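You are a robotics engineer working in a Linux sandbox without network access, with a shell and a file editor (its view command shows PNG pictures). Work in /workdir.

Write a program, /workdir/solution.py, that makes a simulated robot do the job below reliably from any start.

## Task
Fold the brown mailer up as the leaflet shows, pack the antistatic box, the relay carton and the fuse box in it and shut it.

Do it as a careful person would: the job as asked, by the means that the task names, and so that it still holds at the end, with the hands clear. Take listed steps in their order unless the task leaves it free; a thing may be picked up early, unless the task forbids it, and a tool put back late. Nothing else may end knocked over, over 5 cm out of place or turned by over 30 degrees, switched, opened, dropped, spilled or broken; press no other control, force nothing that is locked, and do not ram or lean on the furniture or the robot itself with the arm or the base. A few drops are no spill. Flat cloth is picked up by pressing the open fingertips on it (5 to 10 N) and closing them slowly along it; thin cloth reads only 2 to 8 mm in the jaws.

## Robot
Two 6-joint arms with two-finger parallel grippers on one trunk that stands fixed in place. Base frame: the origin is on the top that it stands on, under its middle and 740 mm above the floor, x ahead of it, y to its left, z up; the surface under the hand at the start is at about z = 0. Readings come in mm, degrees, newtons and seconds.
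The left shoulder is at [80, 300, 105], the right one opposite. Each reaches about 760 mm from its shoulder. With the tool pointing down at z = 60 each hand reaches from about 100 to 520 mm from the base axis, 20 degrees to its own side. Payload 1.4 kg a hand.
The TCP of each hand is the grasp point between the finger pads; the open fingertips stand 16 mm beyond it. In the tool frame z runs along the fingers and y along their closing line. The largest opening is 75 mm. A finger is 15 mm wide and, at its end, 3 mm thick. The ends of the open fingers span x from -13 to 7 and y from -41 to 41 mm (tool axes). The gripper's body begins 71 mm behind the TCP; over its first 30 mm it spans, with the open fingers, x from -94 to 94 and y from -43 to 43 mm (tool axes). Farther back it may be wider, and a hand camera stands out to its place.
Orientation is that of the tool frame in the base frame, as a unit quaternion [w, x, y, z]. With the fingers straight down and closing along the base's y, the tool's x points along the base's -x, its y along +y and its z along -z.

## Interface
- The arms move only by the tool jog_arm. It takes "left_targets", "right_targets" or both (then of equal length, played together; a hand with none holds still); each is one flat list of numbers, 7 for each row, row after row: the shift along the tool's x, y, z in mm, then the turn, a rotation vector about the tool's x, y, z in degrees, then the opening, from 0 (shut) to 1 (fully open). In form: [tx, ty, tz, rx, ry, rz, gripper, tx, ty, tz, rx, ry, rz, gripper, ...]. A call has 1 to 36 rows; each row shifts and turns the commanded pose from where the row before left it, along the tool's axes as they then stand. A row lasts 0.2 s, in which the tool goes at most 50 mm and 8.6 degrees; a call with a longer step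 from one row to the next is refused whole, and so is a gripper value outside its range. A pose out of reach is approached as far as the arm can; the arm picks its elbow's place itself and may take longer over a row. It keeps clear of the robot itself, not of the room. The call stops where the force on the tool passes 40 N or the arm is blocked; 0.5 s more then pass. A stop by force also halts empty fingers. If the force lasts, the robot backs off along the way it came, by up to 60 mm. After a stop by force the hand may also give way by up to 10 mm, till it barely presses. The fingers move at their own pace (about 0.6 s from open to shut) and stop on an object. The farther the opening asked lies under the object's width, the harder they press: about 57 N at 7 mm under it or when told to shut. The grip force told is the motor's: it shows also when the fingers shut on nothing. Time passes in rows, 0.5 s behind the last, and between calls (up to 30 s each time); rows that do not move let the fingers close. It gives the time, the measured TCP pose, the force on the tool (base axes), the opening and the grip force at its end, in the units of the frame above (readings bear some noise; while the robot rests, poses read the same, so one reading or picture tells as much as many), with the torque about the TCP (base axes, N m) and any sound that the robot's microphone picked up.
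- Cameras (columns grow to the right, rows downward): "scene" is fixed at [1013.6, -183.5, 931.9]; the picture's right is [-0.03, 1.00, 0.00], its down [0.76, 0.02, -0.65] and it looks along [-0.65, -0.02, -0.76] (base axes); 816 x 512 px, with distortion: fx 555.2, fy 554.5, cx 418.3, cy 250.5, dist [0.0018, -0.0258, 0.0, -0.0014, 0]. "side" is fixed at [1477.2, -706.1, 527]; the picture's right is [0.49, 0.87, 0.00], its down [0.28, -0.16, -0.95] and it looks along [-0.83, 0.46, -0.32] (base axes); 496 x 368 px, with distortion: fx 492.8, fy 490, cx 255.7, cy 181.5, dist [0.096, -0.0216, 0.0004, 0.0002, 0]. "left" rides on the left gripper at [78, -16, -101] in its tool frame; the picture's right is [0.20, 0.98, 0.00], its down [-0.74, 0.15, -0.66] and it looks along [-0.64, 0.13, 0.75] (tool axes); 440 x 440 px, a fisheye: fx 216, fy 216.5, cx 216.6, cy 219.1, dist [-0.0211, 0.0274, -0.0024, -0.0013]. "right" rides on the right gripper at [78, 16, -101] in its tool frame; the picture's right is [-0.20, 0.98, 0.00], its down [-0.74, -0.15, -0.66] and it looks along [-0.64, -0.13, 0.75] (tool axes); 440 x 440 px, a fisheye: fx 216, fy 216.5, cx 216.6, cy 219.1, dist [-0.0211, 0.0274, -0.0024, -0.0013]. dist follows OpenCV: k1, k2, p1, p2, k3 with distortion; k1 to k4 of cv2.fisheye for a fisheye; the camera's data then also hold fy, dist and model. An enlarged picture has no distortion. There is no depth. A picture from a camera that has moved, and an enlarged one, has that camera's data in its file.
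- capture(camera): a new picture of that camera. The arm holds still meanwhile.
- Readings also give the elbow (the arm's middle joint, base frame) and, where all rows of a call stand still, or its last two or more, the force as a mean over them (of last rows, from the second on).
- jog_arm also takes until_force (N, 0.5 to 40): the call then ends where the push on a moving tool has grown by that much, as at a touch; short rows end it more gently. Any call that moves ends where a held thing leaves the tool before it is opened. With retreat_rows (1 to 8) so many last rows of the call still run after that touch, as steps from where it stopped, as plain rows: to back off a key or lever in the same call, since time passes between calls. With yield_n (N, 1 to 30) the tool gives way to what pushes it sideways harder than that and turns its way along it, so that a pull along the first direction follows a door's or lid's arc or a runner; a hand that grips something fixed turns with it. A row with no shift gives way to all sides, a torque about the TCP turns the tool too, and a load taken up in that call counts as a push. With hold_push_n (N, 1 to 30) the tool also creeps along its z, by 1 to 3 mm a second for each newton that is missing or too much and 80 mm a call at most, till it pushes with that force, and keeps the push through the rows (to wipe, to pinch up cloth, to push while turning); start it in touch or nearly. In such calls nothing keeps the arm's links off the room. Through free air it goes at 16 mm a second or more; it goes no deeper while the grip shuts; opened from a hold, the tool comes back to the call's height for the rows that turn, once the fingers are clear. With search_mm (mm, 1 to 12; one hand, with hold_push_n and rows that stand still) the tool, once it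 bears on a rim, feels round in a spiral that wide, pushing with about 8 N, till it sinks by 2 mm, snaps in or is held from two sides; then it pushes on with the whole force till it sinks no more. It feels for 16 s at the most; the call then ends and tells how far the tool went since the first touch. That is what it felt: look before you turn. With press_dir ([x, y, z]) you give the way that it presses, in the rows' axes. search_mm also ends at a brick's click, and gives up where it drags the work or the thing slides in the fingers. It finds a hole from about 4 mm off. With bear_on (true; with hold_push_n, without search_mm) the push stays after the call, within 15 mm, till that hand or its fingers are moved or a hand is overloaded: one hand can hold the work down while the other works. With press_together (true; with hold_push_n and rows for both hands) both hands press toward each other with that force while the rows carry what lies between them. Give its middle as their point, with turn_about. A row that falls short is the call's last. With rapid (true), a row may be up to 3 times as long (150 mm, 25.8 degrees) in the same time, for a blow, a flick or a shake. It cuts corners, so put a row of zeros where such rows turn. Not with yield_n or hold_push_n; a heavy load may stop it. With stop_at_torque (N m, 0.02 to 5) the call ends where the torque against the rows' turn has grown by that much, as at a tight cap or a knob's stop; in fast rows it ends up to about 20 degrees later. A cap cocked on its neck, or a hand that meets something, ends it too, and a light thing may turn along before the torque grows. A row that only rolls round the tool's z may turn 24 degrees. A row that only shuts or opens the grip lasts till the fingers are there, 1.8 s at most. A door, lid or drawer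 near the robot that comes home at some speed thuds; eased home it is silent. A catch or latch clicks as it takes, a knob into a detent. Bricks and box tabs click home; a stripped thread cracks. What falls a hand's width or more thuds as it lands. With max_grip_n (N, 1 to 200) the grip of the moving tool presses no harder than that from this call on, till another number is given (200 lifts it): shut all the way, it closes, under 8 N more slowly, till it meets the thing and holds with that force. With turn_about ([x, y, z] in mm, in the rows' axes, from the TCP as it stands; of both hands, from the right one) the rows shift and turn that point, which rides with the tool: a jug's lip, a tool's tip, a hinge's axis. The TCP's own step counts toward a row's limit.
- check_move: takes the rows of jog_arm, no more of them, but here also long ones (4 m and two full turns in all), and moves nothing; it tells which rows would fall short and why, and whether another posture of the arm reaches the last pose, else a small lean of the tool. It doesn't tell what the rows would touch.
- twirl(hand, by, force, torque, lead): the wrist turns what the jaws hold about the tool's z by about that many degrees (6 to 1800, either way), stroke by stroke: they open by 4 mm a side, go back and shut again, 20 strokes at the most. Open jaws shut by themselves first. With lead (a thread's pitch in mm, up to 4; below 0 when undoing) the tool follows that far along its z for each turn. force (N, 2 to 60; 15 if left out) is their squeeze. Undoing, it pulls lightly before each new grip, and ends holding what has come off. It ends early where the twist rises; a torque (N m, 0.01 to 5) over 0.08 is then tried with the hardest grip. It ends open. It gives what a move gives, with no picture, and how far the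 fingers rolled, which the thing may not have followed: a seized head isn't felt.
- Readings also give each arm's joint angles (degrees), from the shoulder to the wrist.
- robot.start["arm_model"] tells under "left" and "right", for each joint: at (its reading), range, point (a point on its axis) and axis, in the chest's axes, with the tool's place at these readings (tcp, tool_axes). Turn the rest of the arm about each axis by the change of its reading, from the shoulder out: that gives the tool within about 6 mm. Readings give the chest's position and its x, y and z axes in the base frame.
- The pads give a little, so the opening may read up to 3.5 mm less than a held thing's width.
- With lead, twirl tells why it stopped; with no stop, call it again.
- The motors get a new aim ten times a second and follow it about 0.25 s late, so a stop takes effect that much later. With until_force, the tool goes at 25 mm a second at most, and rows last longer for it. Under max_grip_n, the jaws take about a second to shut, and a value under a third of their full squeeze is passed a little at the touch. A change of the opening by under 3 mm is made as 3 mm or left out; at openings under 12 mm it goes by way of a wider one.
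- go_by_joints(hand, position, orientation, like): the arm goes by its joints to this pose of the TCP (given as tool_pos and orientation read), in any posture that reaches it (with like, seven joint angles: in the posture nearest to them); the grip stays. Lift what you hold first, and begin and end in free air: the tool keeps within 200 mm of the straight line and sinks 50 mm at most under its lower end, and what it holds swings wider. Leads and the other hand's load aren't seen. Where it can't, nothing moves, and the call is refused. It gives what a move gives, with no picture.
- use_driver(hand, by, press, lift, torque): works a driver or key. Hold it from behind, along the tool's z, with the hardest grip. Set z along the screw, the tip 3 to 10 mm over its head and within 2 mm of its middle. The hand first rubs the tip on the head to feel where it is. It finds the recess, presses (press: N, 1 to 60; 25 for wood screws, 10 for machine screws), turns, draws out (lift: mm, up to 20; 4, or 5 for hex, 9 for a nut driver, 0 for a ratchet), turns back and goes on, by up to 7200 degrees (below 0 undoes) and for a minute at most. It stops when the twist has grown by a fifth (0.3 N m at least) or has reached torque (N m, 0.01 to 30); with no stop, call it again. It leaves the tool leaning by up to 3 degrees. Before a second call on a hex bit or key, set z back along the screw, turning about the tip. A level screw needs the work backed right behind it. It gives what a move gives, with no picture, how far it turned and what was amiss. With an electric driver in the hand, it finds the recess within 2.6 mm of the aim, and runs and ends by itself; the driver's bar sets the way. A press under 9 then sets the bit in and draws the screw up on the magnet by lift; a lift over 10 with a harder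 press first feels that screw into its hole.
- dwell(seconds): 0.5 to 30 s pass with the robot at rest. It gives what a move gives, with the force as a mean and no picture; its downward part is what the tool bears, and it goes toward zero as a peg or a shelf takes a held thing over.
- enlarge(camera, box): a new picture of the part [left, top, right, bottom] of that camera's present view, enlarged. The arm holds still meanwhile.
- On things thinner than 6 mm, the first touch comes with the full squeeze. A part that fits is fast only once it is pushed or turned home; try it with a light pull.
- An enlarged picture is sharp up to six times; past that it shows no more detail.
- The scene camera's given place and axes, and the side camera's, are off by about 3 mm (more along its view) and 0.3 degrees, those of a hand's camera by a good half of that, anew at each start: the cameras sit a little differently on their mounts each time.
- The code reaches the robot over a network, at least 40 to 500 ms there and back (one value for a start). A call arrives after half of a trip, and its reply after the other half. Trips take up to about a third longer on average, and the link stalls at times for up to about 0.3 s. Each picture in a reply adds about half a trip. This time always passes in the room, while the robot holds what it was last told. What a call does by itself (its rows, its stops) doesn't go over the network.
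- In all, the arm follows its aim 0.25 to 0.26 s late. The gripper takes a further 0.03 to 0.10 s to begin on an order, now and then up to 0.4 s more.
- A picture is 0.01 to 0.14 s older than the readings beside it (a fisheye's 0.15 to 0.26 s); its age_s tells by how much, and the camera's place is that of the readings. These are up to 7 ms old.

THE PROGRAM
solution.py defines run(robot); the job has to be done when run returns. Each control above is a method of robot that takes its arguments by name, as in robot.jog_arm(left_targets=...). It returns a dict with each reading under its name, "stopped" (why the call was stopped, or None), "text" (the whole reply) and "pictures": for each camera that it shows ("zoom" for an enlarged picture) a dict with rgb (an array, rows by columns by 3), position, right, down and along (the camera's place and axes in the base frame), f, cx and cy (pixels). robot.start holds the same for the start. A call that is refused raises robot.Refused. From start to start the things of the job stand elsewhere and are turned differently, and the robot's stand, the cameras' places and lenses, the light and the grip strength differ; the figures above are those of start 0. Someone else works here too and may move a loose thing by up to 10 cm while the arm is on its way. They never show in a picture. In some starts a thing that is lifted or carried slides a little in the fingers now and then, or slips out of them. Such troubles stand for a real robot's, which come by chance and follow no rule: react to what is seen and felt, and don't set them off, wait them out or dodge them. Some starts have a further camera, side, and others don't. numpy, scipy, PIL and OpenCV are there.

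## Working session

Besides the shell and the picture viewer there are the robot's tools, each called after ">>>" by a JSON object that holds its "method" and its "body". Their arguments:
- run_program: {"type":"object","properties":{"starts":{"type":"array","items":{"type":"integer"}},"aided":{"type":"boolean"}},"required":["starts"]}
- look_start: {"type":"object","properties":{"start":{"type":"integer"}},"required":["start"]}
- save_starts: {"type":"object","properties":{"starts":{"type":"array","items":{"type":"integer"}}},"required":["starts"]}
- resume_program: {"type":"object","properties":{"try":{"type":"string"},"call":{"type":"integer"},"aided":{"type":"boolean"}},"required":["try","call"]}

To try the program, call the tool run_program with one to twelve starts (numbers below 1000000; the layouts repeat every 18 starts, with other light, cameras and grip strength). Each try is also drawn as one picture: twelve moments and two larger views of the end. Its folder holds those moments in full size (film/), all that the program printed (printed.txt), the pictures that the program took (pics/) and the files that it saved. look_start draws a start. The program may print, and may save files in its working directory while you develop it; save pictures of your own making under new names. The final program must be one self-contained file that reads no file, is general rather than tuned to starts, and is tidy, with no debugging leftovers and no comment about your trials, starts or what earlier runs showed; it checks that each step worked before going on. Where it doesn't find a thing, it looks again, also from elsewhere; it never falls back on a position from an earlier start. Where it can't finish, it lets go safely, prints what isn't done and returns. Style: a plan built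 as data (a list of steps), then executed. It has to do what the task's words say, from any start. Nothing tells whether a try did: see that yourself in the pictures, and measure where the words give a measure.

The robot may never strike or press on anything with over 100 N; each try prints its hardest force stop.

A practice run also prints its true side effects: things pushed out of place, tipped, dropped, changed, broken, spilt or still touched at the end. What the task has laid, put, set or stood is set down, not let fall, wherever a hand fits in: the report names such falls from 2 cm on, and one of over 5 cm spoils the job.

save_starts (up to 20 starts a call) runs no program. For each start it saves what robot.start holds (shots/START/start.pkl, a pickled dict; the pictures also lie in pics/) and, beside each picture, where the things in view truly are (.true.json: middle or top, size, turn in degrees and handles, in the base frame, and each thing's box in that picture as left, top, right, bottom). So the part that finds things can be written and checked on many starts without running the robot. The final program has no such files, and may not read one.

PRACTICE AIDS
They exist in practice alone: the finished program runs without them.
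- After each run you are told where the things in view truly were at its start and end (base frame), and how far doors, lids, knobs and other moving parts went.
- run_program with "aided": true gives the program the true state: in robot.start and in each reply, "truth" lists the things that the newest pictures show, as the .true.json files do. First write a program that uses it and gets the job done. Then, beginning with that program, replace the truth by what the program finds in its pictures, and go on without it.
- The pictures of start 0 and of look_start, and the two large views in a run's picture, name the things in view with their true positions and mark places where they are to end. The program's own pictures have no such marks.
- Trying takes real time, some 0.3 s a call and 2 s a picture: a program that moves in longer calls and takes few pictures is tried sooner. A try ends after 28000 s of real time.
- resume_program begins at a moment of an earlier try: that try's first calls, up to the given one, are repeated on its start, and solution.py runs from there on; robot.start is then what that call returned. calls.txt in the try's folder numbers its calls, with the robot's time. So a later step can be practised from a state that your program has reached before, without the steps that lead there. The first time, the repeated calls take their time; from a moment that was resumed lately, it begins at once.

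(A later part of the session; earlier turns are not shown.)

```bash
cd /workdir; cat src/fold.py
```

```text
from hand import *


# ---------------------------------------------------------------- folding
# A crease keeps a little over half of the angle that it was bent to, so every panel is bent well past its place.

LEANING = -15        # the lid's angle while its flaps are creased: leaning back, the wings swing clear of the side walls


def pry(hand, edge, out, width, camera, angle):
    """Raise a flat flap: one fingertip pins it at its crease, the other takes its edge, and the hand tips over.

    Both fingertips are first pressed down alike; from the pose that this gives, the whole press is moved to the pinning one."""
    edge, out, camera = (np.array([*v, 0.0]) for v in (edge, out, camera))
    R = axes(-UP, camera)
    side = -np.sign(R[:, 1] @ out)

    def pinning(p, turn, opening, **options):
        return hand.way(at(p, rot(np.cross(out, UP) * turn) @ R, finger(side, opening)), **options)

    pin, wide, press = edge - (width - 1.5) * out + 3 * UP, min(75, width + 9), -19 * UP
    hand.reach(pinning(pin + 100 * UP, -2, wide, grip=wide, straight=False), pinning(pin + 9 * UP, -2, wide))
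    hand.go(pinning(pin, -2, wide), pinning(pin, -2, wide, force=press), speed=50, still=1)
    hand.job.note("pry both", hand)
    level = hand.local(hand.arm.true())
    hand.go(hand.way(level, force=press, tip=finger(side, width - 6)), still=1)
    hand.job.note("pry down", hand)
    opening = hand.grip(width - 16, 8, 6)
    hand.job.note("pry shut", hand)
    R, tip = level[:3, :3], finger(side, opening)
    pin = hand.tip(tip)
    for turn in (12, angle + 2):
        hand.go(pinning(pin, turn, opening, force=0.9 * press, tip=tip), speed=60, turn=30)
        hand.job.note(f"pry {turn}", hand)
    hand.grip(75, 200, 3)
    pin[2] = 3
    hand.go(pinning(pin + 7 * UP, angle, opening), pinning(pin + 47 * UP - 7 * out, angle, opening),
            pinning(pin + 107 * UP - 7 * out, 0, opening), speed=120)


def raise_back(hand, holder, angles):
    """Pinch the raised wing, roll lid and back wall over the base, and bend the lid back on the return."""
    def pinch(wing, back=0, lid=0, x=140, gap=0):
        return frame("wing+", {"back": back, "lid": lid, "wing+": wing}) @ pose((x, 200, 1.5 + gap), axes((-1, 0, 0), (0, -1, 0)))

    first, wing = angles["back"], angles["wing" + hand.side]
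    holder.hold((170, -10, 3), lean(0, 35, 90), 19, 0)
    if first < 20:
        R = pinch(52)[:3, :3]
        edge = apply(frame("wing+", {"wing+": wing}), (155.4, 200, 1.5)) + 10 * R[:, 1] * np.sign(R[2, 1])
        scoop = lambda depth: pose(edge + (depth - 16) * R[:, 2], R)
        hand.reach(hand.way(pose(70 * UP) @ scoop(-20), 38, straight=False), hand.way(scoop(-12)))
        hand.go(hand.way(scoop(17)), speed=50)
        hand.go(hand.way(pinch(40, x=154, gap=10)), hand.way(pinch(55, x=154, gap=15)), hand.way(pinch(55, gap=8)), hand.way(pinch(55)), speed=40)
    else:
        hand.reach(hand.way(pinch(wing, first, angles["lid"], 215), 55, straight=False), hand.way(pinch(wing, first, angles["lid"])))
    if hand.grip(0, 200, 5) < 1:
        raise Failed("the wing is not in the fingers")
    hand.job.note("pinch", hand)
    rolled = lambda back, **options: hand.way(pinch(np.interp(back, (15, 90, 150, 170), (55, 5, -15, -25)), back), **options)
    for backs in ((15, 30, 45), (60, 75, 90), (105, 120, 135), (150, 160, 170)):
        if backs[-1] > first:
            hand.go(*[rolled(back) for back in backs if back > first], speed=80, turn=30)
            hand.job.note(f"roll {backs[-1]}", hand)
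    for force in (18, 22, 25, 28, 28):
        hand.go(rolled(170, force=-force * UP), speed=60, still=8)
        hand.job.note("press", hand)
        if hand.tip()[2] < 32:
            break
    hand.go(rolled(165), Way(pose(110 * UP) @ rolled(170).T), speed=80)
    for back, lid, angle in ((120, 10, -5), (100, 0, 0), (90, -20, 15), (90, -40, 25), (90, -60, 40), (85, -30, 20)):
        hand.go(hand.way(pinch(angle, back, lid)), speed=80, turn=30)
        hand.job.note(f"back {back} {lid}", hand)
    hand.grip(38, rows=3)
    hand.go(Way(hand.arm.true() @ pose((0, 0, -70))))
    holder.lift()


def raise_front(hand, holder):
    """Slip the fingertips under the front wall's edge and push it over along its arc."""
    def on_wall(angle, radius, inward=0.0, onward=0.0, up=0, **options):
        share = np.clip((angle - 30) / 60, 0, 1)
        out, on = np.array([0, -cos(angle), sin(angle)]), np.array([0, sin(angle), cos(angle)])
        R = lean(-30 + 30 * share, 45 - 10 * share, -5 + 5 * share)
        return hand.to(np.array([28, -66.6, 1.5 + up]) + radius * out, R, force=onward * on - inward * out, **options)

    def where():
        _, y, z = hand.tip() - (0, -66.6, 1.5)
        return np.degrees(np.arctan2(z, -y)), np.hypot(y, z)

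    holder.hold((45, 27, 3), lean(0, 32, 0), 19, 30)
    hand.reach(on_wall(0, 86, up=90, grip=0, straight=False), on_wall(0, 86, up=1))
    hand.go(on_wall(1, 68), on_wall(1, 66, 4, 1), speed=40, still=1)
    angle, extra = 0, 1.5
    for _ in range(20):
        before, (angle, radius) = angle, where()
        aim, extra = 12 + 1.1 * angle, np.clip(extra + 0.2 * (8 - angle + before), 0, 7)
        if aim > 145:
            hand.go(on_wall(152, 55, 3, 20), speed=50, still=12)
            hand.job.note("press", hand)
            break
        radius = max(55, min(radius, 68) - 3 * (aim > 45))
        hand.go(on_wall(aim, radius, 4 * np.clip((70 - aim) / 30, 0, 1), 1.5 + 0.03 * aim + extra), speed=50)
        hand.job.note(f"front {aim:.0f}", hand)
    hand.go(*[on_wall(a, 55) for a in (140, 110, 80) if a < angle + 15], on_wall(70, 115), speed=80)
    holder.lift()


def fold_ear(hand, wall, wall_angle, first, last):
    """Sweep an ear from angle `first` round into the box, and on to angle `last`."""
    ear, end = wall + " ear+", 1 if wall == "back" else -1
    keys = ({-20: (-3, 62, 44, 28), 45: (-5, 58, 60, 31), 135: (-8, 56, 65, 32)} if wall == "back" else
            {-60: (0, 15, 110, 36), 0: (0, 25, 120, 36), 135: (15, 35, 135, 34)})
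    grips = {-38: (60, 20), -20: (54, 17), 0: (48, 14), 20: (46, 8), 35: (46, 5)} if wall == "back" else {0: (46, 5)}

    def behind(angle, out=0, off=0, push=0.0, up=0, **options):
        (toward, tilt, camera, height), (radius, gap) = between(angle, keys), between(angle, grips)
        F = frame(ear, {wall: wall_angle, ear: angle})
        p = apply(F, (105 + radius + out, end * (66.6 + height), -gap - off)) + up * UP
        return hand.to(p, lean(toward, tilt, camera), force=push * F[:3, 2], **options)

    if wall == "back" and first < 40:
        hand.go(behind(max(first, -15), 48, -15, up=60, grip=0, straight=False), behind(first, 34, -9), behind(first, 6, 11), speed=120)
    else:
        hand.go(behind(first, 0, 12, up=80 - 35 * (wall == "back"), grip=0, straight=False), behind(first, 0, 12), speed=120)
    hand.go(behind(first), speed=60)
    for angles in ((-30, -20, -10, 0), (20, 35, 50), (70, 90, 110), (130, 150, last)):
        ways = [behind(a, push=1.5) for a in angles if a > first]
        if ways:
            hand.go(*ways, speed=60)
            hand.job.note(f"{wall} ear {angles[-1]}", hand)
    hand.go(behind(145), behind(120), behind(90), behind(65, 0, 3), behind(55, 29, 7, up=15), speed=100)
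    hand.lift()


def hold_front(hand, angle):
    """Pinch the front wall, stand it upright and press on it. Left to lean, it would let a side wall pass upright."""
    def pinch(angle, back=0, **options):
        T = frame("front", {"front": angle}) @ at((65, -109, 1.5), axes((-sin(30), cos(30), 0), (1, 0, 0)))
        return hand.way(T @ pose((0, 0, -back)), **options)

    angle = max(angle, 78)
    hand.reach(pinch(angle, 70, grip=56, straight=False), pinch(angle, 32))
    hand.reach(pinch(angle), speed=80)
    if hand.grip(0, 200, 5) < 1:
        raise Failed("the front wall is not in the fingers")
    hand.job.note("wall pinch", hand)
    hand.go(pinch(angle, force=-5 * UP), pinch(93, force=-8 * UP), pinch(93, force=-16 * UP), speed=50, still=1)
    hand.job.note("wall held", hand)


def at_side(hand, x, z, tilt, opening=0, force=(0, 0), **options):
    """A way that puts the outer fingertip at (x, z) of the side wall's middle."""
    return hand.to((x, -6, z), lean(0, tilt, 90), opening, np.array([force[0], 0, force[1]]), finger(-1, opening), **options)


def round_side(hand, angle, radius, tilt, opening=0):
    return at_side(hand, 108 + radius * cos(angle), 1.5 + radius * sin(angle), tilt, opening, (-sin(angle), cos(angle)))


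def raise_side(hand, overhangs):
    """Slip the fingertips under the end of a side panel, which is pried up or overhangs the table, and stand it up."""
    low = -14 if overhangs else 4
    hand.reach(at_side(hand, 266, 70, 44, straight=False), at_side(hand, 260 + 6 * overhangs, low + 3, 44), within=1.2)
    hand.go(at_side(hand, 250, low, 44), at_side(hand, 241, low, 45, force=(-1, -1)), at_side(hand, 231, 16, 55, force=(-1, 0)),
            at_side(hand, 217, 22, 58, force=(-1, 0)), speed=40)
    hand.job.note("in", hand)
    for angle, tilt in ((18, 58), (28, 66), (40, 72), (55, 70), (75, 64), (95, 58)):
        x, _, z = hand.tip()
        hand.go(round_side(hand, angle, max(106, np.hypot(x - 108, z) - 5), tilt), speed=70)
        hand.job.note(f"raise {angle}", hand)
    hand.go(at_side(hand, 135, 105, 62), at_side(hand, 195, 90, 70), at_side(hand, 225, 130, 55), speed=120)


def roll_side(hand):
    """Take the side panel between the fingers and roll its inner wall over, pressing close to the wall's top so that this bends first."""
    hand.go(at_side(hand, 235, 95, 70, 32, straight=False), at_side(hand, 190, 62, 72, 32), speed=140, still=2)
    hand.go(*[round_side(hand, angle, 86, tilt, 32) for angle, tilt in ((52, 72), (70, 68), (86, 65), (100, 62))], speed=60, still=1)
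    hand.job.note("again", hand)
    where = lambda: hand.tip(finger(-1, 32))[0]
    x = np.clip(where() - 3, 88, 100)
    hand.go(at_side(hand, x + 3, 86, 62, 32, (-3, -2)), at_side(hand, x - 3, 81, 47, 32, (-4, -5)), speed=50)
    hand.job.note("over 81", hand)
    for ease in (0, 1, 2):
        for step, z, tilt, inward, down in ((-4, 76, 40, 2.5, 7), (-1, 69, 34, 1, 8), (0, 58, 27, 0.7, 9), (-6, 45, 14, 1, 7)):
            x = np.clip(where() + step, 72, 96)
            hand.go(at_side(hand, x, z, tilt, 32, (ease - inward, -down)), speed=50)
            hand.job.note(f"over {z}", hand)
        if hand.lag()[2] < 12:
            break
        hand.go(at_side(hand, x + 9, 80, 40, 32), speed=50, still=2)
    else:
        hand.go(at_side(hand, 135, 105, 55, 32), at_side(hand, 225, 130, 55, 32), speed=80)
        raise Failed("the inner wall doesn't go down")
    x = np.clip(where() + 8, 80, 90)
    hand.go(*[at_side(hand, x + step, z, tilt, 32, (-3, -5)) for step, z, tilt in ((0, 32, 5), (0, 24, 0), (2, 18, -6))], speed=40)
    hand.job.note("in", hand)


def lock_side(hand):
    """Pinch the double wall and draw it down over the slots, then press on its top until the tabs click."""
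    if hand.grip(0, 200, 4) < 5:
        raise Failed("the double wall is not in the fingers")
    hand.go(at_side(hand, 104, 26, 0), speed=40)
    for attempt in range(3):
        hand.job.note("shut", hand)
        if hand.arm.opening < 9.6:
            break
        hand.grip(0 if attempt % 2 else max(0.8, hand.arm.opening - 9), 200, 3)
    width = hand.arm.opening
    for less in (1.5, 2.0, 2.6):
        hand.grip(max(width - less, 0))
        if hand.arm.squeeze < 24:
            break
    opening, squeeze = hand.arm.grip, min(hand.arm.squeeze, 22)
    hand.go(at_side(hand, 104 - opening / 2, hand.tip()[2] - 2, 0, opening, (0, -squeeze)),
            at_side(hand, 104 - opening / 2, 12, 0, opening, (0, -1.25 * squeeze)), speed=25, still=2)
    hand.job.note("down", hand)
    middle = hand.tip()[0]
    hand.go(hand.to((middle, -6, 14), lean(0, 0, 90), 24), still=3)
    hand.go(hand.to((middle - 3, -6, 100), lean(0, 0, 90)))
    hand.grip(0, rows=2)
    top = lambda z, force: hand.to((middle - 0.5, -6, z), lean(0, 0, 90), force=-force * UP)
    hand.reach(top(80, 0))
    for force in (22, 30):
        if hand.rig.heard.count("click") < 2:
            hand.go(top(71, 0 if force < 30 else 22), top(71, force), speed=40, still=3)
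            hand.job.note("top", hand)
    hand.lift()


def crease_tuck(hand, lid):
    """Pinch the tuck flap at its end and bend it forward; its spring is what will hold the lid shut."""
    def pinch(angle, lid=LEANING, x=68, **options):
        return hand.way(frame("tuck", {"back": 89, "lid": lid, "tuck": angle}) @ at((x, 298, 1.5), axes((-1, 0, 0), (0, -1, 0))), **options)

    first = hand.job.angles["tuck"]
    hand.reach(pinch(first, lid, 160, grip=55, straight=False), pinch(first, lid), within=2)
    hand.grip(0, 200, 5)
    hand.job.note("pinch", hand)
    if lid > -8:
        hand.go(*[pinch(first, angle) for angle in (*np.arange(lid - 15, -30, -15), -35, LEANING)], speed=100)
    for angle in (30, 60, 90, 115):
        if angle > first:
            hand.go(pinch(max(angle - 15, first)), pinch(angle), speed=100)
            hand.job.note(f"tuck {angle}", hand)
    hand.go(pinch(100), pinch(85), pinch(70), pinch(60, LEANING if lid < -8 else 0), speed=100)
    hand.grip(30, rows=3)
    hand.go(Way(hand.arm.true() @ pose((0, 0, -70))))


def start_wing(hand, lid):
    """Pinch a wing from above and start its crease; merely pushed, a flat wing would take the lid along."""
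    def pinch(angle, lid=LEANING, up=0, **options):
        T = frame("wing+", {"back": 89, "lid": lid, "wing+": angle}) @ at((136, 220, 1.5), axes((-cos(72), -sin(72), 0), (-1, 0, 0)))
        return hand.way(T @ pose((0, 0, -up)), **options)

    first = hand.job.angles["wing" + hand.side]
    hand.reach(pinch(first, lid, 50, grip=40, straight=False), pinch(first, lid), within=2)
    hand.grip(0, 200, 5)
    hand.job.note("pinch", hand)
    hand.go(pinch(first, LEANING if lid < -8 else -35), pinch(25), pinch(48), pinch(70), speed=80, still=1)
    hand.job.note("start", hand)
    hand.go(pinch(52), pinch(35), speed=80)
    hand.grip(24, rows=3)
    hand.go(pinch(35, up=50))


def crease_wing(hand, lid):
    """Sweep a wing on with one finger while the other passes behind the lid, then pinch the two together."""
    first = hand.job.angles["wing" + hand.side]
    if first < 25 or lid > -6:
        start_wing(hand, lid)
        first, lid = 33, LEANING
    F, R = frame("lid", {"back": 89, "lid": lid + 2}), axes((-cos(20), -sin(20), 0), (0, -1, 0))
    tip = finger(np.sign(R[2, 1]), 66)

    def behind(angle, gap=3, radius=45, push=0, up=0, **options):
        normal = np.array([-sin(angle), 0, cos(angle)])
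        p = np.array([97 + radius * cos(angle), 190 + up, 1.5 + radius * sin(angle)]) - gap * normal
        return hand.way(F @ at(p, R, tip), 66, F[:3, :3] @ normal * push, tip, **options)

    hand.go(behind(15, 20, 115, up=40, straight=False), behind(first - 10, 20, 75), behind(first, 12), still=1)
    for angles in ((35, 45), (60, 75), (90, 105), (120, 135)):
        ways = [behind(a, push=2) for a in angles if a > first]
        if ways:
            hand.go(*ways, speed=60)
            hand.job.note(f"wing {angles[-1]}", hand)
    hand.go(behind(135))
    hand.grip(9, 200, 5)
    hand.job.note("pinch", hand)
    hand.grip(66, rows=3)
    hand.go(behind(110), behind(90, 10), behind(70, 20, 60), behind(30, 20, 85), speed=100)


def shut_lid(hand, holder, first, spring):
    """Span the corner of lid and tuck flap with the fingers, squeeze it sharp, swing it into the box and press the lid home."""
    def corner(lid, tuck, out=0, wider=0, down=0.0, onward=0.0):
        F = frame("lid", {"back": 89, "lid": lid})
        a, b = apply(F, (5, 233.5, 0)), apply(frame("tuck", {"back": 89, "lid": lid, "tuck": tuck}), (5, 300.5, 0))
        inward, side = unit(np.cross((1, 0, 0), b - a)), np.array([1.0, 0, 0])
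        inward *= np.sign(inward @ ((a + b) / 2 - apply(F, (5, 263.5, 1.5))))
        R = axes(inward * cos(60) - side * sin(60), inward * sin(60) + side * cos(60))
        return hand.to((a + b) / 2 - out * inward, R, min(75, np.linalg.norm(b - a) + wider), onward * F[:3, 2] - down * UP, EDGE)

    above = corner(first, spring, 15, 20)
    hand.reach(Way(pose(hand.world()[:3, :3] @ (125, 0, 65)) @ above.T, 75, straight=False), Way(pose(45 * UP) @ above.T), above, within=2)
    for lid in (first, *[a for a in (-5, 8, 20) if a > first]):
        hand.go(corner(lid, spring, -2, 10, onward=1.2 * (lid > first)), speed=50)
    hand.job.note("lid", hand)
    for tuck, down, wider in ((spring, 0, 0), (72, 2, 0), (87, 3, 0), (102, 3.5, -2), (117, 4, -4), (120, 4, -7)):
        hand.follow(corner(17, tuck, 0, wider, down, 0.6), 0.7)
        hand.job.note(f"fold {tuck}", hand)
    for lid in (26, 35, 43, 52, 61, 70):
        hand.follow(corner(lid, 120, 0, -9, min(3, (70 - lid) / 7), 0.6), 0.4)
        hand.job.note(f"lid {lid}", hand)
        if lid == 43:        # from here on a wing would meet the holding fingers
            T = holder.arm.true()
            holder.go(Way(T), Way(pose(holder.world()[:3, :3] @ (60, 0, 35)) @ T), speed=120)
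    start, level = hand.local(hand.arm.fk(hand.arm.goal)), pose(R=lean(0, 55, 0))
    rear = lambda opening: finger(np.sign(start[1, 1]), opening - 3, 7)
    p = apply(start, rear(hand.arm.grip))
    for opening, share in ((38, 0.3), (52, 0.6), (70, 1)):
        hand.follow(hand.to(p, blend(start, level, share)[:3, :3], opening, -0.5 * UP, rear(opening)), 0.3)
        hand.job.note(f"open {opening}", hand)
    for z in (90, 80, 71):
        hand.follow(hand.to([*p[:2], z], level[:3, :3], 70, -2 * UP, rear(70)), 0.6)
        hand.job.note(f"down {z}", hand)
    hand.go(hand.to([*p[:2], 70], level[:3, :3], 70, -10 * UP, rear(70)), still=3)
    hand.lift(150)


def press_lid(hand):
    """Press the lid home, when its tuck flap is in the box."""
    hand.hold((5, -45, 72), lean(0, 40, 90), 12, 0)
    hand.lift(150)
```

```bash
cd /workdir; cat src/core.py src/hand.py
```

```text
import re
from functools import partial
import numpy as np, cv2
from scipy.spatial.transform import Rotation
from scipy.optimize import least_squares
from scipy.ndimage import gaussian_filter1d

HANDS = ("left", "right")
UP = np.array([0.0, 0.0, 1.0])
TIP = np.array([1.5, 0.0, 16.0])             # end of the shut fingers, tool axes
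JOINTS = [0, 1, 3, 4, 5, 6]                  # the readings that belong to real joints
STIFFNESS = np.array([80, 80, 80, 10, 10, 10.0])       # N m / rad
STICTION = np.array([0.16, 0.17, 0.25, 0.24, 0.22, 0.18])   # degrees that a joint trails
MARGIN = np.array([[2, 56, 2, 2, 9, 2.0], [2, 2, 2, 2, 9, 2.0]])     # degrees kept from the joints' ends
TRUNK = [(0 * UP, 70 * UP, 55), (0 * UP, 700 * UP, 25)]


def sin(a): return np.sin(np.radians(a))
def cos(a): return np.cos(np.radians(a))
def unit(v): return np.asarray(v, float) / np.linalg.norm(v)
def wrap(a): return (a + 180) % 360 - 180
def rot(v): return cv2.Rodrigues(np.radians(np.asarray(v, float)))[0]
def rotvec(R): return np.degrees(Rotation.from_matrix(R).as_rotvec())
def apply(T, P): return np.asarray(P, float) @ T[:3, :3].T + T[:3, 3]
def inv(T): return pose(-T[:3, :3].T @ T[:3, 3], T[:3, :3].T)
def place(x, y, yaw): return pose((x, y, 0), rot([0, 0, yaw]))
def bearing(v): return np.degrees(np.arctan2(v[1], v[0]))
def heading(T): return bearing(T[:3, 0])


def pose(p=(0, 0, 0), R=None):
    T = np.eye(4)
    T[:3, 3] = p
    if R is not None:
        T[:3, :3] = R
    return T


def blend(A, B, s):
    turn = rotvec(A[:3, :3].T @ B[:3, :3])
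    return pose(A[:3, 3] + s * (B[:3, 3] - A[:3, 3]), A[:3, :3] @ rot(s * turn))


def axes(z, x):
    z = unit(z)
    x = unit(np.asarray(x, float) - np.dot(x, z) * z)
    return np.c_[x, np.cross(z, x), z]


def lean(toward, tilt, camera):
    """Tool axes: fingers down, camera at azimuth `camera`, then the wrist tilted to azimuth `toward`."""
    return rot(np.array([-sin(toward), cos(toward), 0]) * tilt) @ axes(-UP, (cos(camera), sin(camera), 0))


def at(p, R, tip=TIP):
    """The tool pose with axes R that puts the tool's point `tip` at p."""
    return pose(np.asarray(p, float) - R @ tip, R)


def to_segment(points, a, b):
    """Distances of points from the segment a-b."""
    share = np.clip((points - a) @ (b - a) / ((b - a) @ (b - a) + 1e-9), 0, 1)
    return np.linalg.norm(points - a - share[..., None] * (b - a), axis=-1)


class Failed(Exception):
    """A step did not work."""


class Way:
    """A point of a path: true tool pose, opening (mm), and a force to be put on the point `tip`."""

    def __init__(self, T=None, grip=None, force=None, tip=TIP, straight=True):
        self.T, self.grip, self.force, self.tip, self.straight = T, grip, force, tip, straight


class Arm:
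    def __init__(self, name, model, reading):
        self.name = name
        self.zero = np.array(model["at"])[JOINTS]
        self.limits = np.array(model["range"], float)[JOINTS]
        self.points = np.array(model["point"])[JOINTS] + [0, 0, 105]
        self.axes = np.array([unit(a) for a in np.array(model["axis"])[JOINTS]])
        u, _, v = np.linalg.svd(np.array(model["tool_axes"]).T)
        self.tool = pose(np.array(model["tcp"]) + [0, 0, 105], u @ v)
        self.offset = np.zeros(6)            # true joint angles less the readings
        self.trim = np.zeros(6)
        self.read(reading)
        self.grip = min(75.0, self.opening)
        self.restart()

    def read(self, r):
        w, x, y, z = r[self.name + "_orientation"]
        self.measured = pose(r[self.name + "_tool_pos"], Rotation.from_quat([x, y, z, w]).as_matrix())
        self.q = np.array(r[self.name + "_joint angles"])[JOINTS]
        self.opening = r[self.name + "_opening"]
        self.squeeze = r[self.name + "_finger_force"]

    def restart(self):
        """The robot has dropped its aim and goes on from where it stands."""
        self.command = self.measured
        self.goal, self.bend, self.drag = self.q + self.offset, np.zeros(6), np.zeros(6)

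    def correct(self, offset):
        self.goal, self.offset = self.goal - self.offset + offset, offset

    def chain(self, q):
        R, t, points, turn_axes = np.eye(3), np.zeros(3), [], []
        for p, a, angle in zip(self.points, self.axes, q - self.zero):
            points.append(R @ p + t)
            turn_axes.append(R @ a)
            Q = rot(a * angle)
            t, R = t + R @ (p - Q @ p), R @ Q
        return pose(t, R) @ self.tool, np.array(points), np.array(turn_axes)

    def fk(self, q):
        return self.chain(q)[0]

    def ik(self, T, q=None, tip=TIP):
        """True joint angles for pose T; at a joint's end the tip's place goes before the tool's turn."""
        low, high = self.limits[:, 0] + self.offset + MARGIN[0], self.limits[:, 1] + self.offset - MARGIN[1]
        q = np.clip(self.goal if q is None else q, low, high)
        for _ in range(60):
            F, P, A = self.chain(q)
            x = apply(F, tip)
            error = np.r_[apply(T, tip) - x, 40 * np.radians(rotvec(T[:3, :3] @ F[:3, :3].T))]
            J = np.vstack([np.cross(A, x - P).T, 40 * A.T])
            for _ in range(2):
                step = np.degrees(np.linalg.solve(J.T @ J + 4 * np.eye(6), J.T @ error))
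                held = ((q <= low) & (step < 0)) | ((q >= high) & (step > 0))
                if not held.any():
                    break
                J[:, held] = 0
            q = np.clip(q + step * min(1, 20 / (np.abs(step).max() + 1e-9)), low, high)
            if np.abs(step).max() < 0.005:
                break
        return q

    def links(self, q):
        """The arm as capsules (end, end, radius): foot, upper arm, then forearm, wrist and gripper."""
        T, P, A = self.chain(q)
        side = 18 if self.name == "right" else -18
        gripper = [((-44, 0, -95), (-44, 0, -150), 33), ((-78, -48, -78), (-78, 48, -78), 20), ((-10, -48, -78), (-10, 48, -78), 20),
                   ((86, side, -110), (-15, 0, -135), 18), ((86, side, -102), (86, side, -116), 22)]
        return [(P[0] * (1, 1, 0), P[0] * (1, 1, 0) + 110 * UP, 52), (P[1], P[2], 36), (P[2], P[3], 42),
                (P[4] - 55 * A[4], P[4] + 35 * A[4], 36)] + [(apply(T, a), apply(T, b), r) for a, b, r in gripper]

    def clearance(self, q):
        """How far (mm) wrist and gripper keep from the arm's own foot and upper arm and from the trunk."""
        links = self.links(q)
        points = np.array([(a, (a + b) / 2, b) for a, b, _ in links[3:]])
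        radii = np.array([[r] for _, _, r in links[3:]])
        return min((to_segment(points, a, b) - radii - r).min() for a, b, r in links[:2] + TRUNK)

    def miss(self, q, T):
        """How far joint angles q leave the tool from pose T, in millimetres and degrees together."""
        D = inv(T) @ self.fk(q)
        return np.linalg.norm(apply(D, TIP) - TIP) + np.linalg.norm(rotvec(D[:3, :3]))

    def posture(self, T, tip=TIP):
        """Joint angles for pose T, found without regard to where the arm is."""
        turn, sense = bearing(T[:3, 3] - self.points[0]), self.axes[0, 2]
        camera = T[:3, 0] - T[2, 0] * (T[:3, 2] - UP) / (T[2, 2] - 1 - 1e-6)
        return self.ik(T, np.array([sense * turn, 15, 70, 60, 90, sense * wrap(180 + turn - bearing(camera))]), tip)

    def solve(self, T, clear=22):
        """Joint angles that reach T clear of the robot itself; None if there are none."""
        q = self.posture(T)
        return q if self.miss(q, T) < 1.5 and self.clearance(q) > clear else None

    def true(self):
        return self.fk(self.q + self.offset) @ inv(self.fk(self.q)) @ self.measured

    def tip(self, tip=TIP):
        return apply(self.true(), tip)

    def yielding(self, q, force, tip):
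        """How far the soft joints give when the point `tip` presses with `force`."""
        if force is None:
            return np.zeros(6)
        T, P, A = self.chain(q)
        return np.degrees(np.cross(A, apply(T, tip) - P) @ np.asarray(force, float) / 1000 / STIFFNESS)

    def pull(self, gain, limit):
        """Trim the aim by a share of what the joints lag."""
        self.trim = np.clip(self.trim + gain * (self.goal - self.offset - self.q), -limit, limit)

    def aim(self):
        """What the arm was last told: true joint angles, their give under the force wanted, and the opening."""
        return self.goal, self.bend, self.grip

    def leg(self, aim, way):
        """The stretch from `aim` to `way`: a function of 0..1 that gives aims."""
        first, start, grip = aim
        knots, end = [first], start
        if way.T is not None and way.straight:
            shift, A = pose(way.tip), self.fk(first)
            count = int(max(np.linalg.norm(way.T[:3, 3] - A[:3, 3]) / 25, np.linalg.norm(rotvec(A[:3, :3].T @ way.T[:3, :3])) / 12)) + 1
            for i in range(1, count + 1):
                knots.append(self.ik(blend(A @ shift, way.T @ shift, i / count) @ inv(shift), knots[-1], way.tip))
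        elif way.T is not None:
            last = min((self.ik(way.T, first, way.tip), self.posture(way.T, way.tip)), key=lambda q: self.miss(q, way.T))
            heights = [apply(self.fk(q), TIP)[2] for q in (first, last)]
            for s in np.linspace(0, 1, 7)[1:]:
                q = first + s * (last - first)
                sag = np.interp(s, (0, 1), heights) - apply(self.fk(q), TIP)[2]
                knots.append(self.ik(pose(sag * UP) @ self.fk(q), q) if sag > 1 else q)
        if way.T is not None or way.force is not None:
            end = self.yielding(knots[-1], way.force, way.tip)
        places, grip = np.linspace(0, 1, len(knots)), grip if way.grip is None else way.grip
        return lambda s: (np.array([np.interp(s, places, joint) for joint in np.transpose(knots)]), start + s * (end - start), grip)

    def row(self, q, bend, grip):
        """The jog row that takes the arm on to the true joint angles q, allowing for give and friction."""
        self.drag = np.clip(self.drag + 0.5 * (q - self.goal), -STICTION, STICTION)
        self.goal, self.bend, self.grip = q, bend, grip
        target = q + bend + self.drag + self.trim - self.offset
        target = self.fk(np.clip(target, self.limits[:, 0] + 0.5, self.limits[:, 1] - 0.5))
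        step, self.command = inv(self.command) @ target, target
        return [*step[:3, 3], *rotvec(step[:3, :3]), grip / 75]


class Rig:
    """Moves the two arms through true poses."""

    def __init__(self, robot):
        self.robot, self.heard = robot, ""
        self.arm = {h: Arm(h, robot.start["arm_model"][h], robot.start) for h in HANDS}

    def move(self, speed=200, turn=36, still=0, squeeze=None, **paths):
        """Lead each named hand along its list of Ways, both in step, then wait `still` rows.

        The move is taken up again where card has sprung out of the fingers, and more gently where a press was too hard."""
        aims = self.aims(paths, speed, turn, still)
        for _ in range(6):
            stopped, aims = self.play(aims, squeeze)
            if not stopped:
                return
            hard = [h for h in HANDS if f"({h} hand): the force" in stopped and np.abs(aims[h][0][1]).max() > 2.5]
            if not hard and "left the tool" not in stopped:
                break
            for h, arm in self.arm.items():
                rest = [(q, bend * (0.75 if h in hard else 1), grip) for q, bend, grip in aims[h]]
                q, bend, grip = rest[0]
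                aims[h] = [(arm.goal + s * (q - arm.goal), s * bend, grip) for s in (0.2, 0.4, 0.6, 0.8)] + rest
        raise Failed("the arm stopped: " + stopped)

    def aims(self, paths, speed, turn, still):
        """For each hand, its aims at every row of the move."""
        aims, marks = {h: [self.arm[h].aim()] for h in paths}, np.linspace(0, 1, 25)
        for i in range(max(map(len, paths.values()))):
            legs = {h: self.arm[h].leg(aims[h][-1], path[i] if i < len(path) else Way()) for h, path in paths.items()}
            time = np.full(24, 1e-3)
            for h, leg in legs.items():
                angles = [sum(leg(s)[:2]) for s in marks]
                poses = [self.arm[h].fk(q) for q in angles]
                steps = [inv(A) @ B for A, B in zip(poses, poses[1:])]
                time = np.max([time, [np.linalg.norm(D[:3, 3]) / speed for D in steps],
                               [np.linalg.norm(rotvec(D[:3, :3])) / turn for D in steps],
                               np.abs(np.diff(angles, axis=0)).max(1) / 70], axis=0)
            time = np.r_[0, np.cumsum(time)]
            for s in np.interp(np.linspace(0, time[-1], int(np.ceil(time[-1] / 0.19)) + 1)[1:], time, marks):
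                for h, leg in legs.items():
                    aims[h].append(leg(s))
        return {h: each[1:] + each[-1:] * still for h, each in aims.items()}

    def play(self, aims, squeeze):
        """Send the aims as rows. Returns why the robot stopped, if it did, and both hands' aims from there on."""
        count = max(map(len, aims.values()))
        for first in range(0, count, 36):
            before = {h: (self.arm[h].command, *self.arm[h].aim()) for h in aims}
            options = {h + "_targets": [float(x) for aim in each[first:first + 36] for x in self.arm[h].row(*aim)] for h, each in aims.items()}
            if squeeze is not None:
                options["max_grip_n"] = squeeze
            try:
                reply = self.robot.jog_arm(**options)
            except self.robot.Refused as refusal:
                for h, state in before.items():
                    self.arm[h].command, self.arm[h].goal, self.arm[h].bend, self.arm[h].grip = state
                raise Failed(f"the move was refused: {refusal}")
            for arm in self.arm.values():
                arm.read(reply)
            self.heard += reply["text"].partition("heard:")[2].partition("\n")[0]
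            short = [h for h in HANDS if h + " hand out of reach" in reply["text"]]
            if reply["stopped"] or short:
                row = re.search(r"row (\d+)", reply["stopped"] or "")
                done = min(first + (int(row[1]) - 1 if row else 0), count - 1)
                rest = {h: aims.get(h, [arm.aim()] * count)[done:] for h, arm in self.arm.items()}
                for h in HANDS if reply["stopped"] else short:
                    self.arm[h].restart()
                return reply["stopped"] or "out of reach", rest
        return None, {}

    def settle(self, *hands, within=1.2):
        """In free air: trim the aim until the hands stand where they should."""
        for _ in range(3):
            off = [h for h in hands if np.linalg.norm(self.arm[h].tip() - apply(self.arm[h].fk(self.arm[h].goal), TIP)) > within]
            if not off:
                return
            for h in off:
                self.arm[h].pull(0.8, 1)
            self.move(still=1, **{h: [Way()] for h in off})
from track import *


# ---------------------------------------------------------------- a hand at the mailer

EDGE = np.array([7.0, 0.0, 16.0])            # the corner of the fingertips on the camera's side


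def finger(side, opening, x=1.5):
    """The tip of one finger, in tool axes."""
    return np.array([x, side * (opening / 2 + 1.5), 16.0])


def between(x, keys):
    """Interpolate a table {x: values}."""
    return [np.interp(x, list(keys), column) for column in zip(*keys.values())]


class Hand:
    """A hand whose poses are given in the mailer's frame as for the left hand; the right hand mirrors them."""

    def __init__(self, job, name):
        self.job, self.rig, self.name, self.arm = job, job.rig, name, job.rig.arm[name]
        self.sign = 1 if name == "left" else -1
        self.side = "+" if name == "left" else "-"

    def world(self):
        return self.job.M @ np.diag([self.sign, 1, 1, 1.0])

    def way(self, T, grip=None, force=None, tip=TIP, straight=True):
        flip = np.array([1, self.sign, 1, 1.0])
        return Way(self.world() @ T * flip, grip, None if force is None else self.world()[:3, :3] @ force, tip * flip[:3], straight)

    def to(self, p, R, grip=None, force=None, tip=TIP, straight=True):
        return self.way(at(p, R, tip), grip, force, tip, straight)

    def local(self, T):
        return np.linalg.inv(self.world()) @ T * [1, self.sign, 1, 1.0]

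    def tip(self, tip=TIP):
        return apply(self.local(self.arm.true()), tip)

    def lag(self):
        """How far the fingertips stand from their goal."""
        return self.tip() - apply(self.local(self.arm.fk(self.arm.goal)), TIP)

    def go(self, *ways, **options):
        self.rig.move(**{self.name: ways}, **options)

    def reach(self, *ways, within=1.5, **options):
        """Go through free air and come to stand exactly."""
        self.go(*ways, still=1, **options)
        self.rig.settle(self.name, within=within)

    def follow(self, way, gain):
        """Go to `way` against whatever holds the hand back."""
        self.go(way, speed=50, still=1)
        self.arm.pull(gain, 9)

    def grip(self, opening, squeeze=None, rows=4):
        self.go(Way(grip=opening), still=rows, squeeze=squeeze)
        return self.arm.opening

    def hold(self, p, R, force, opening, tip=TIP):
        """Press the mailer down at p with the fingertips."""
        p = np.array(p, float)
        self.reach(self.to([*p[:2], 115], R, opening, None, tip, False), self.to(p + 10 * UP, R, tip=tip), within=2)
        self.go(self.to(p, R, tip=tip), self.to(p, R, None, -force * UP, tip), speed=70, still=1)

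    def ease(self):
        """Stop pressing and stay there."""
        self.arm.trim = np.zeros(6)
        self.go(Way(self.arm.true()), speed=100)

    def lift(self, height=115, opening=None):
        """Ease off, open the fingers if asked to, and rise straight up."""
        T = self.arm.true()
        self.ease()
        if opening:
            self.grip(opening, 200, 3)
        self.go(Way(pose(max(height - self.arm.tip()[2], 0) * UP) @ T), speed=140)

    def home(self, farther=0):
        """The pose from which the hand's camera looks at the mailer."""
        return self.to([205 + farther, -25, 170 + farther / 2], lean(0, 45, 90), 75, straight=False)
```

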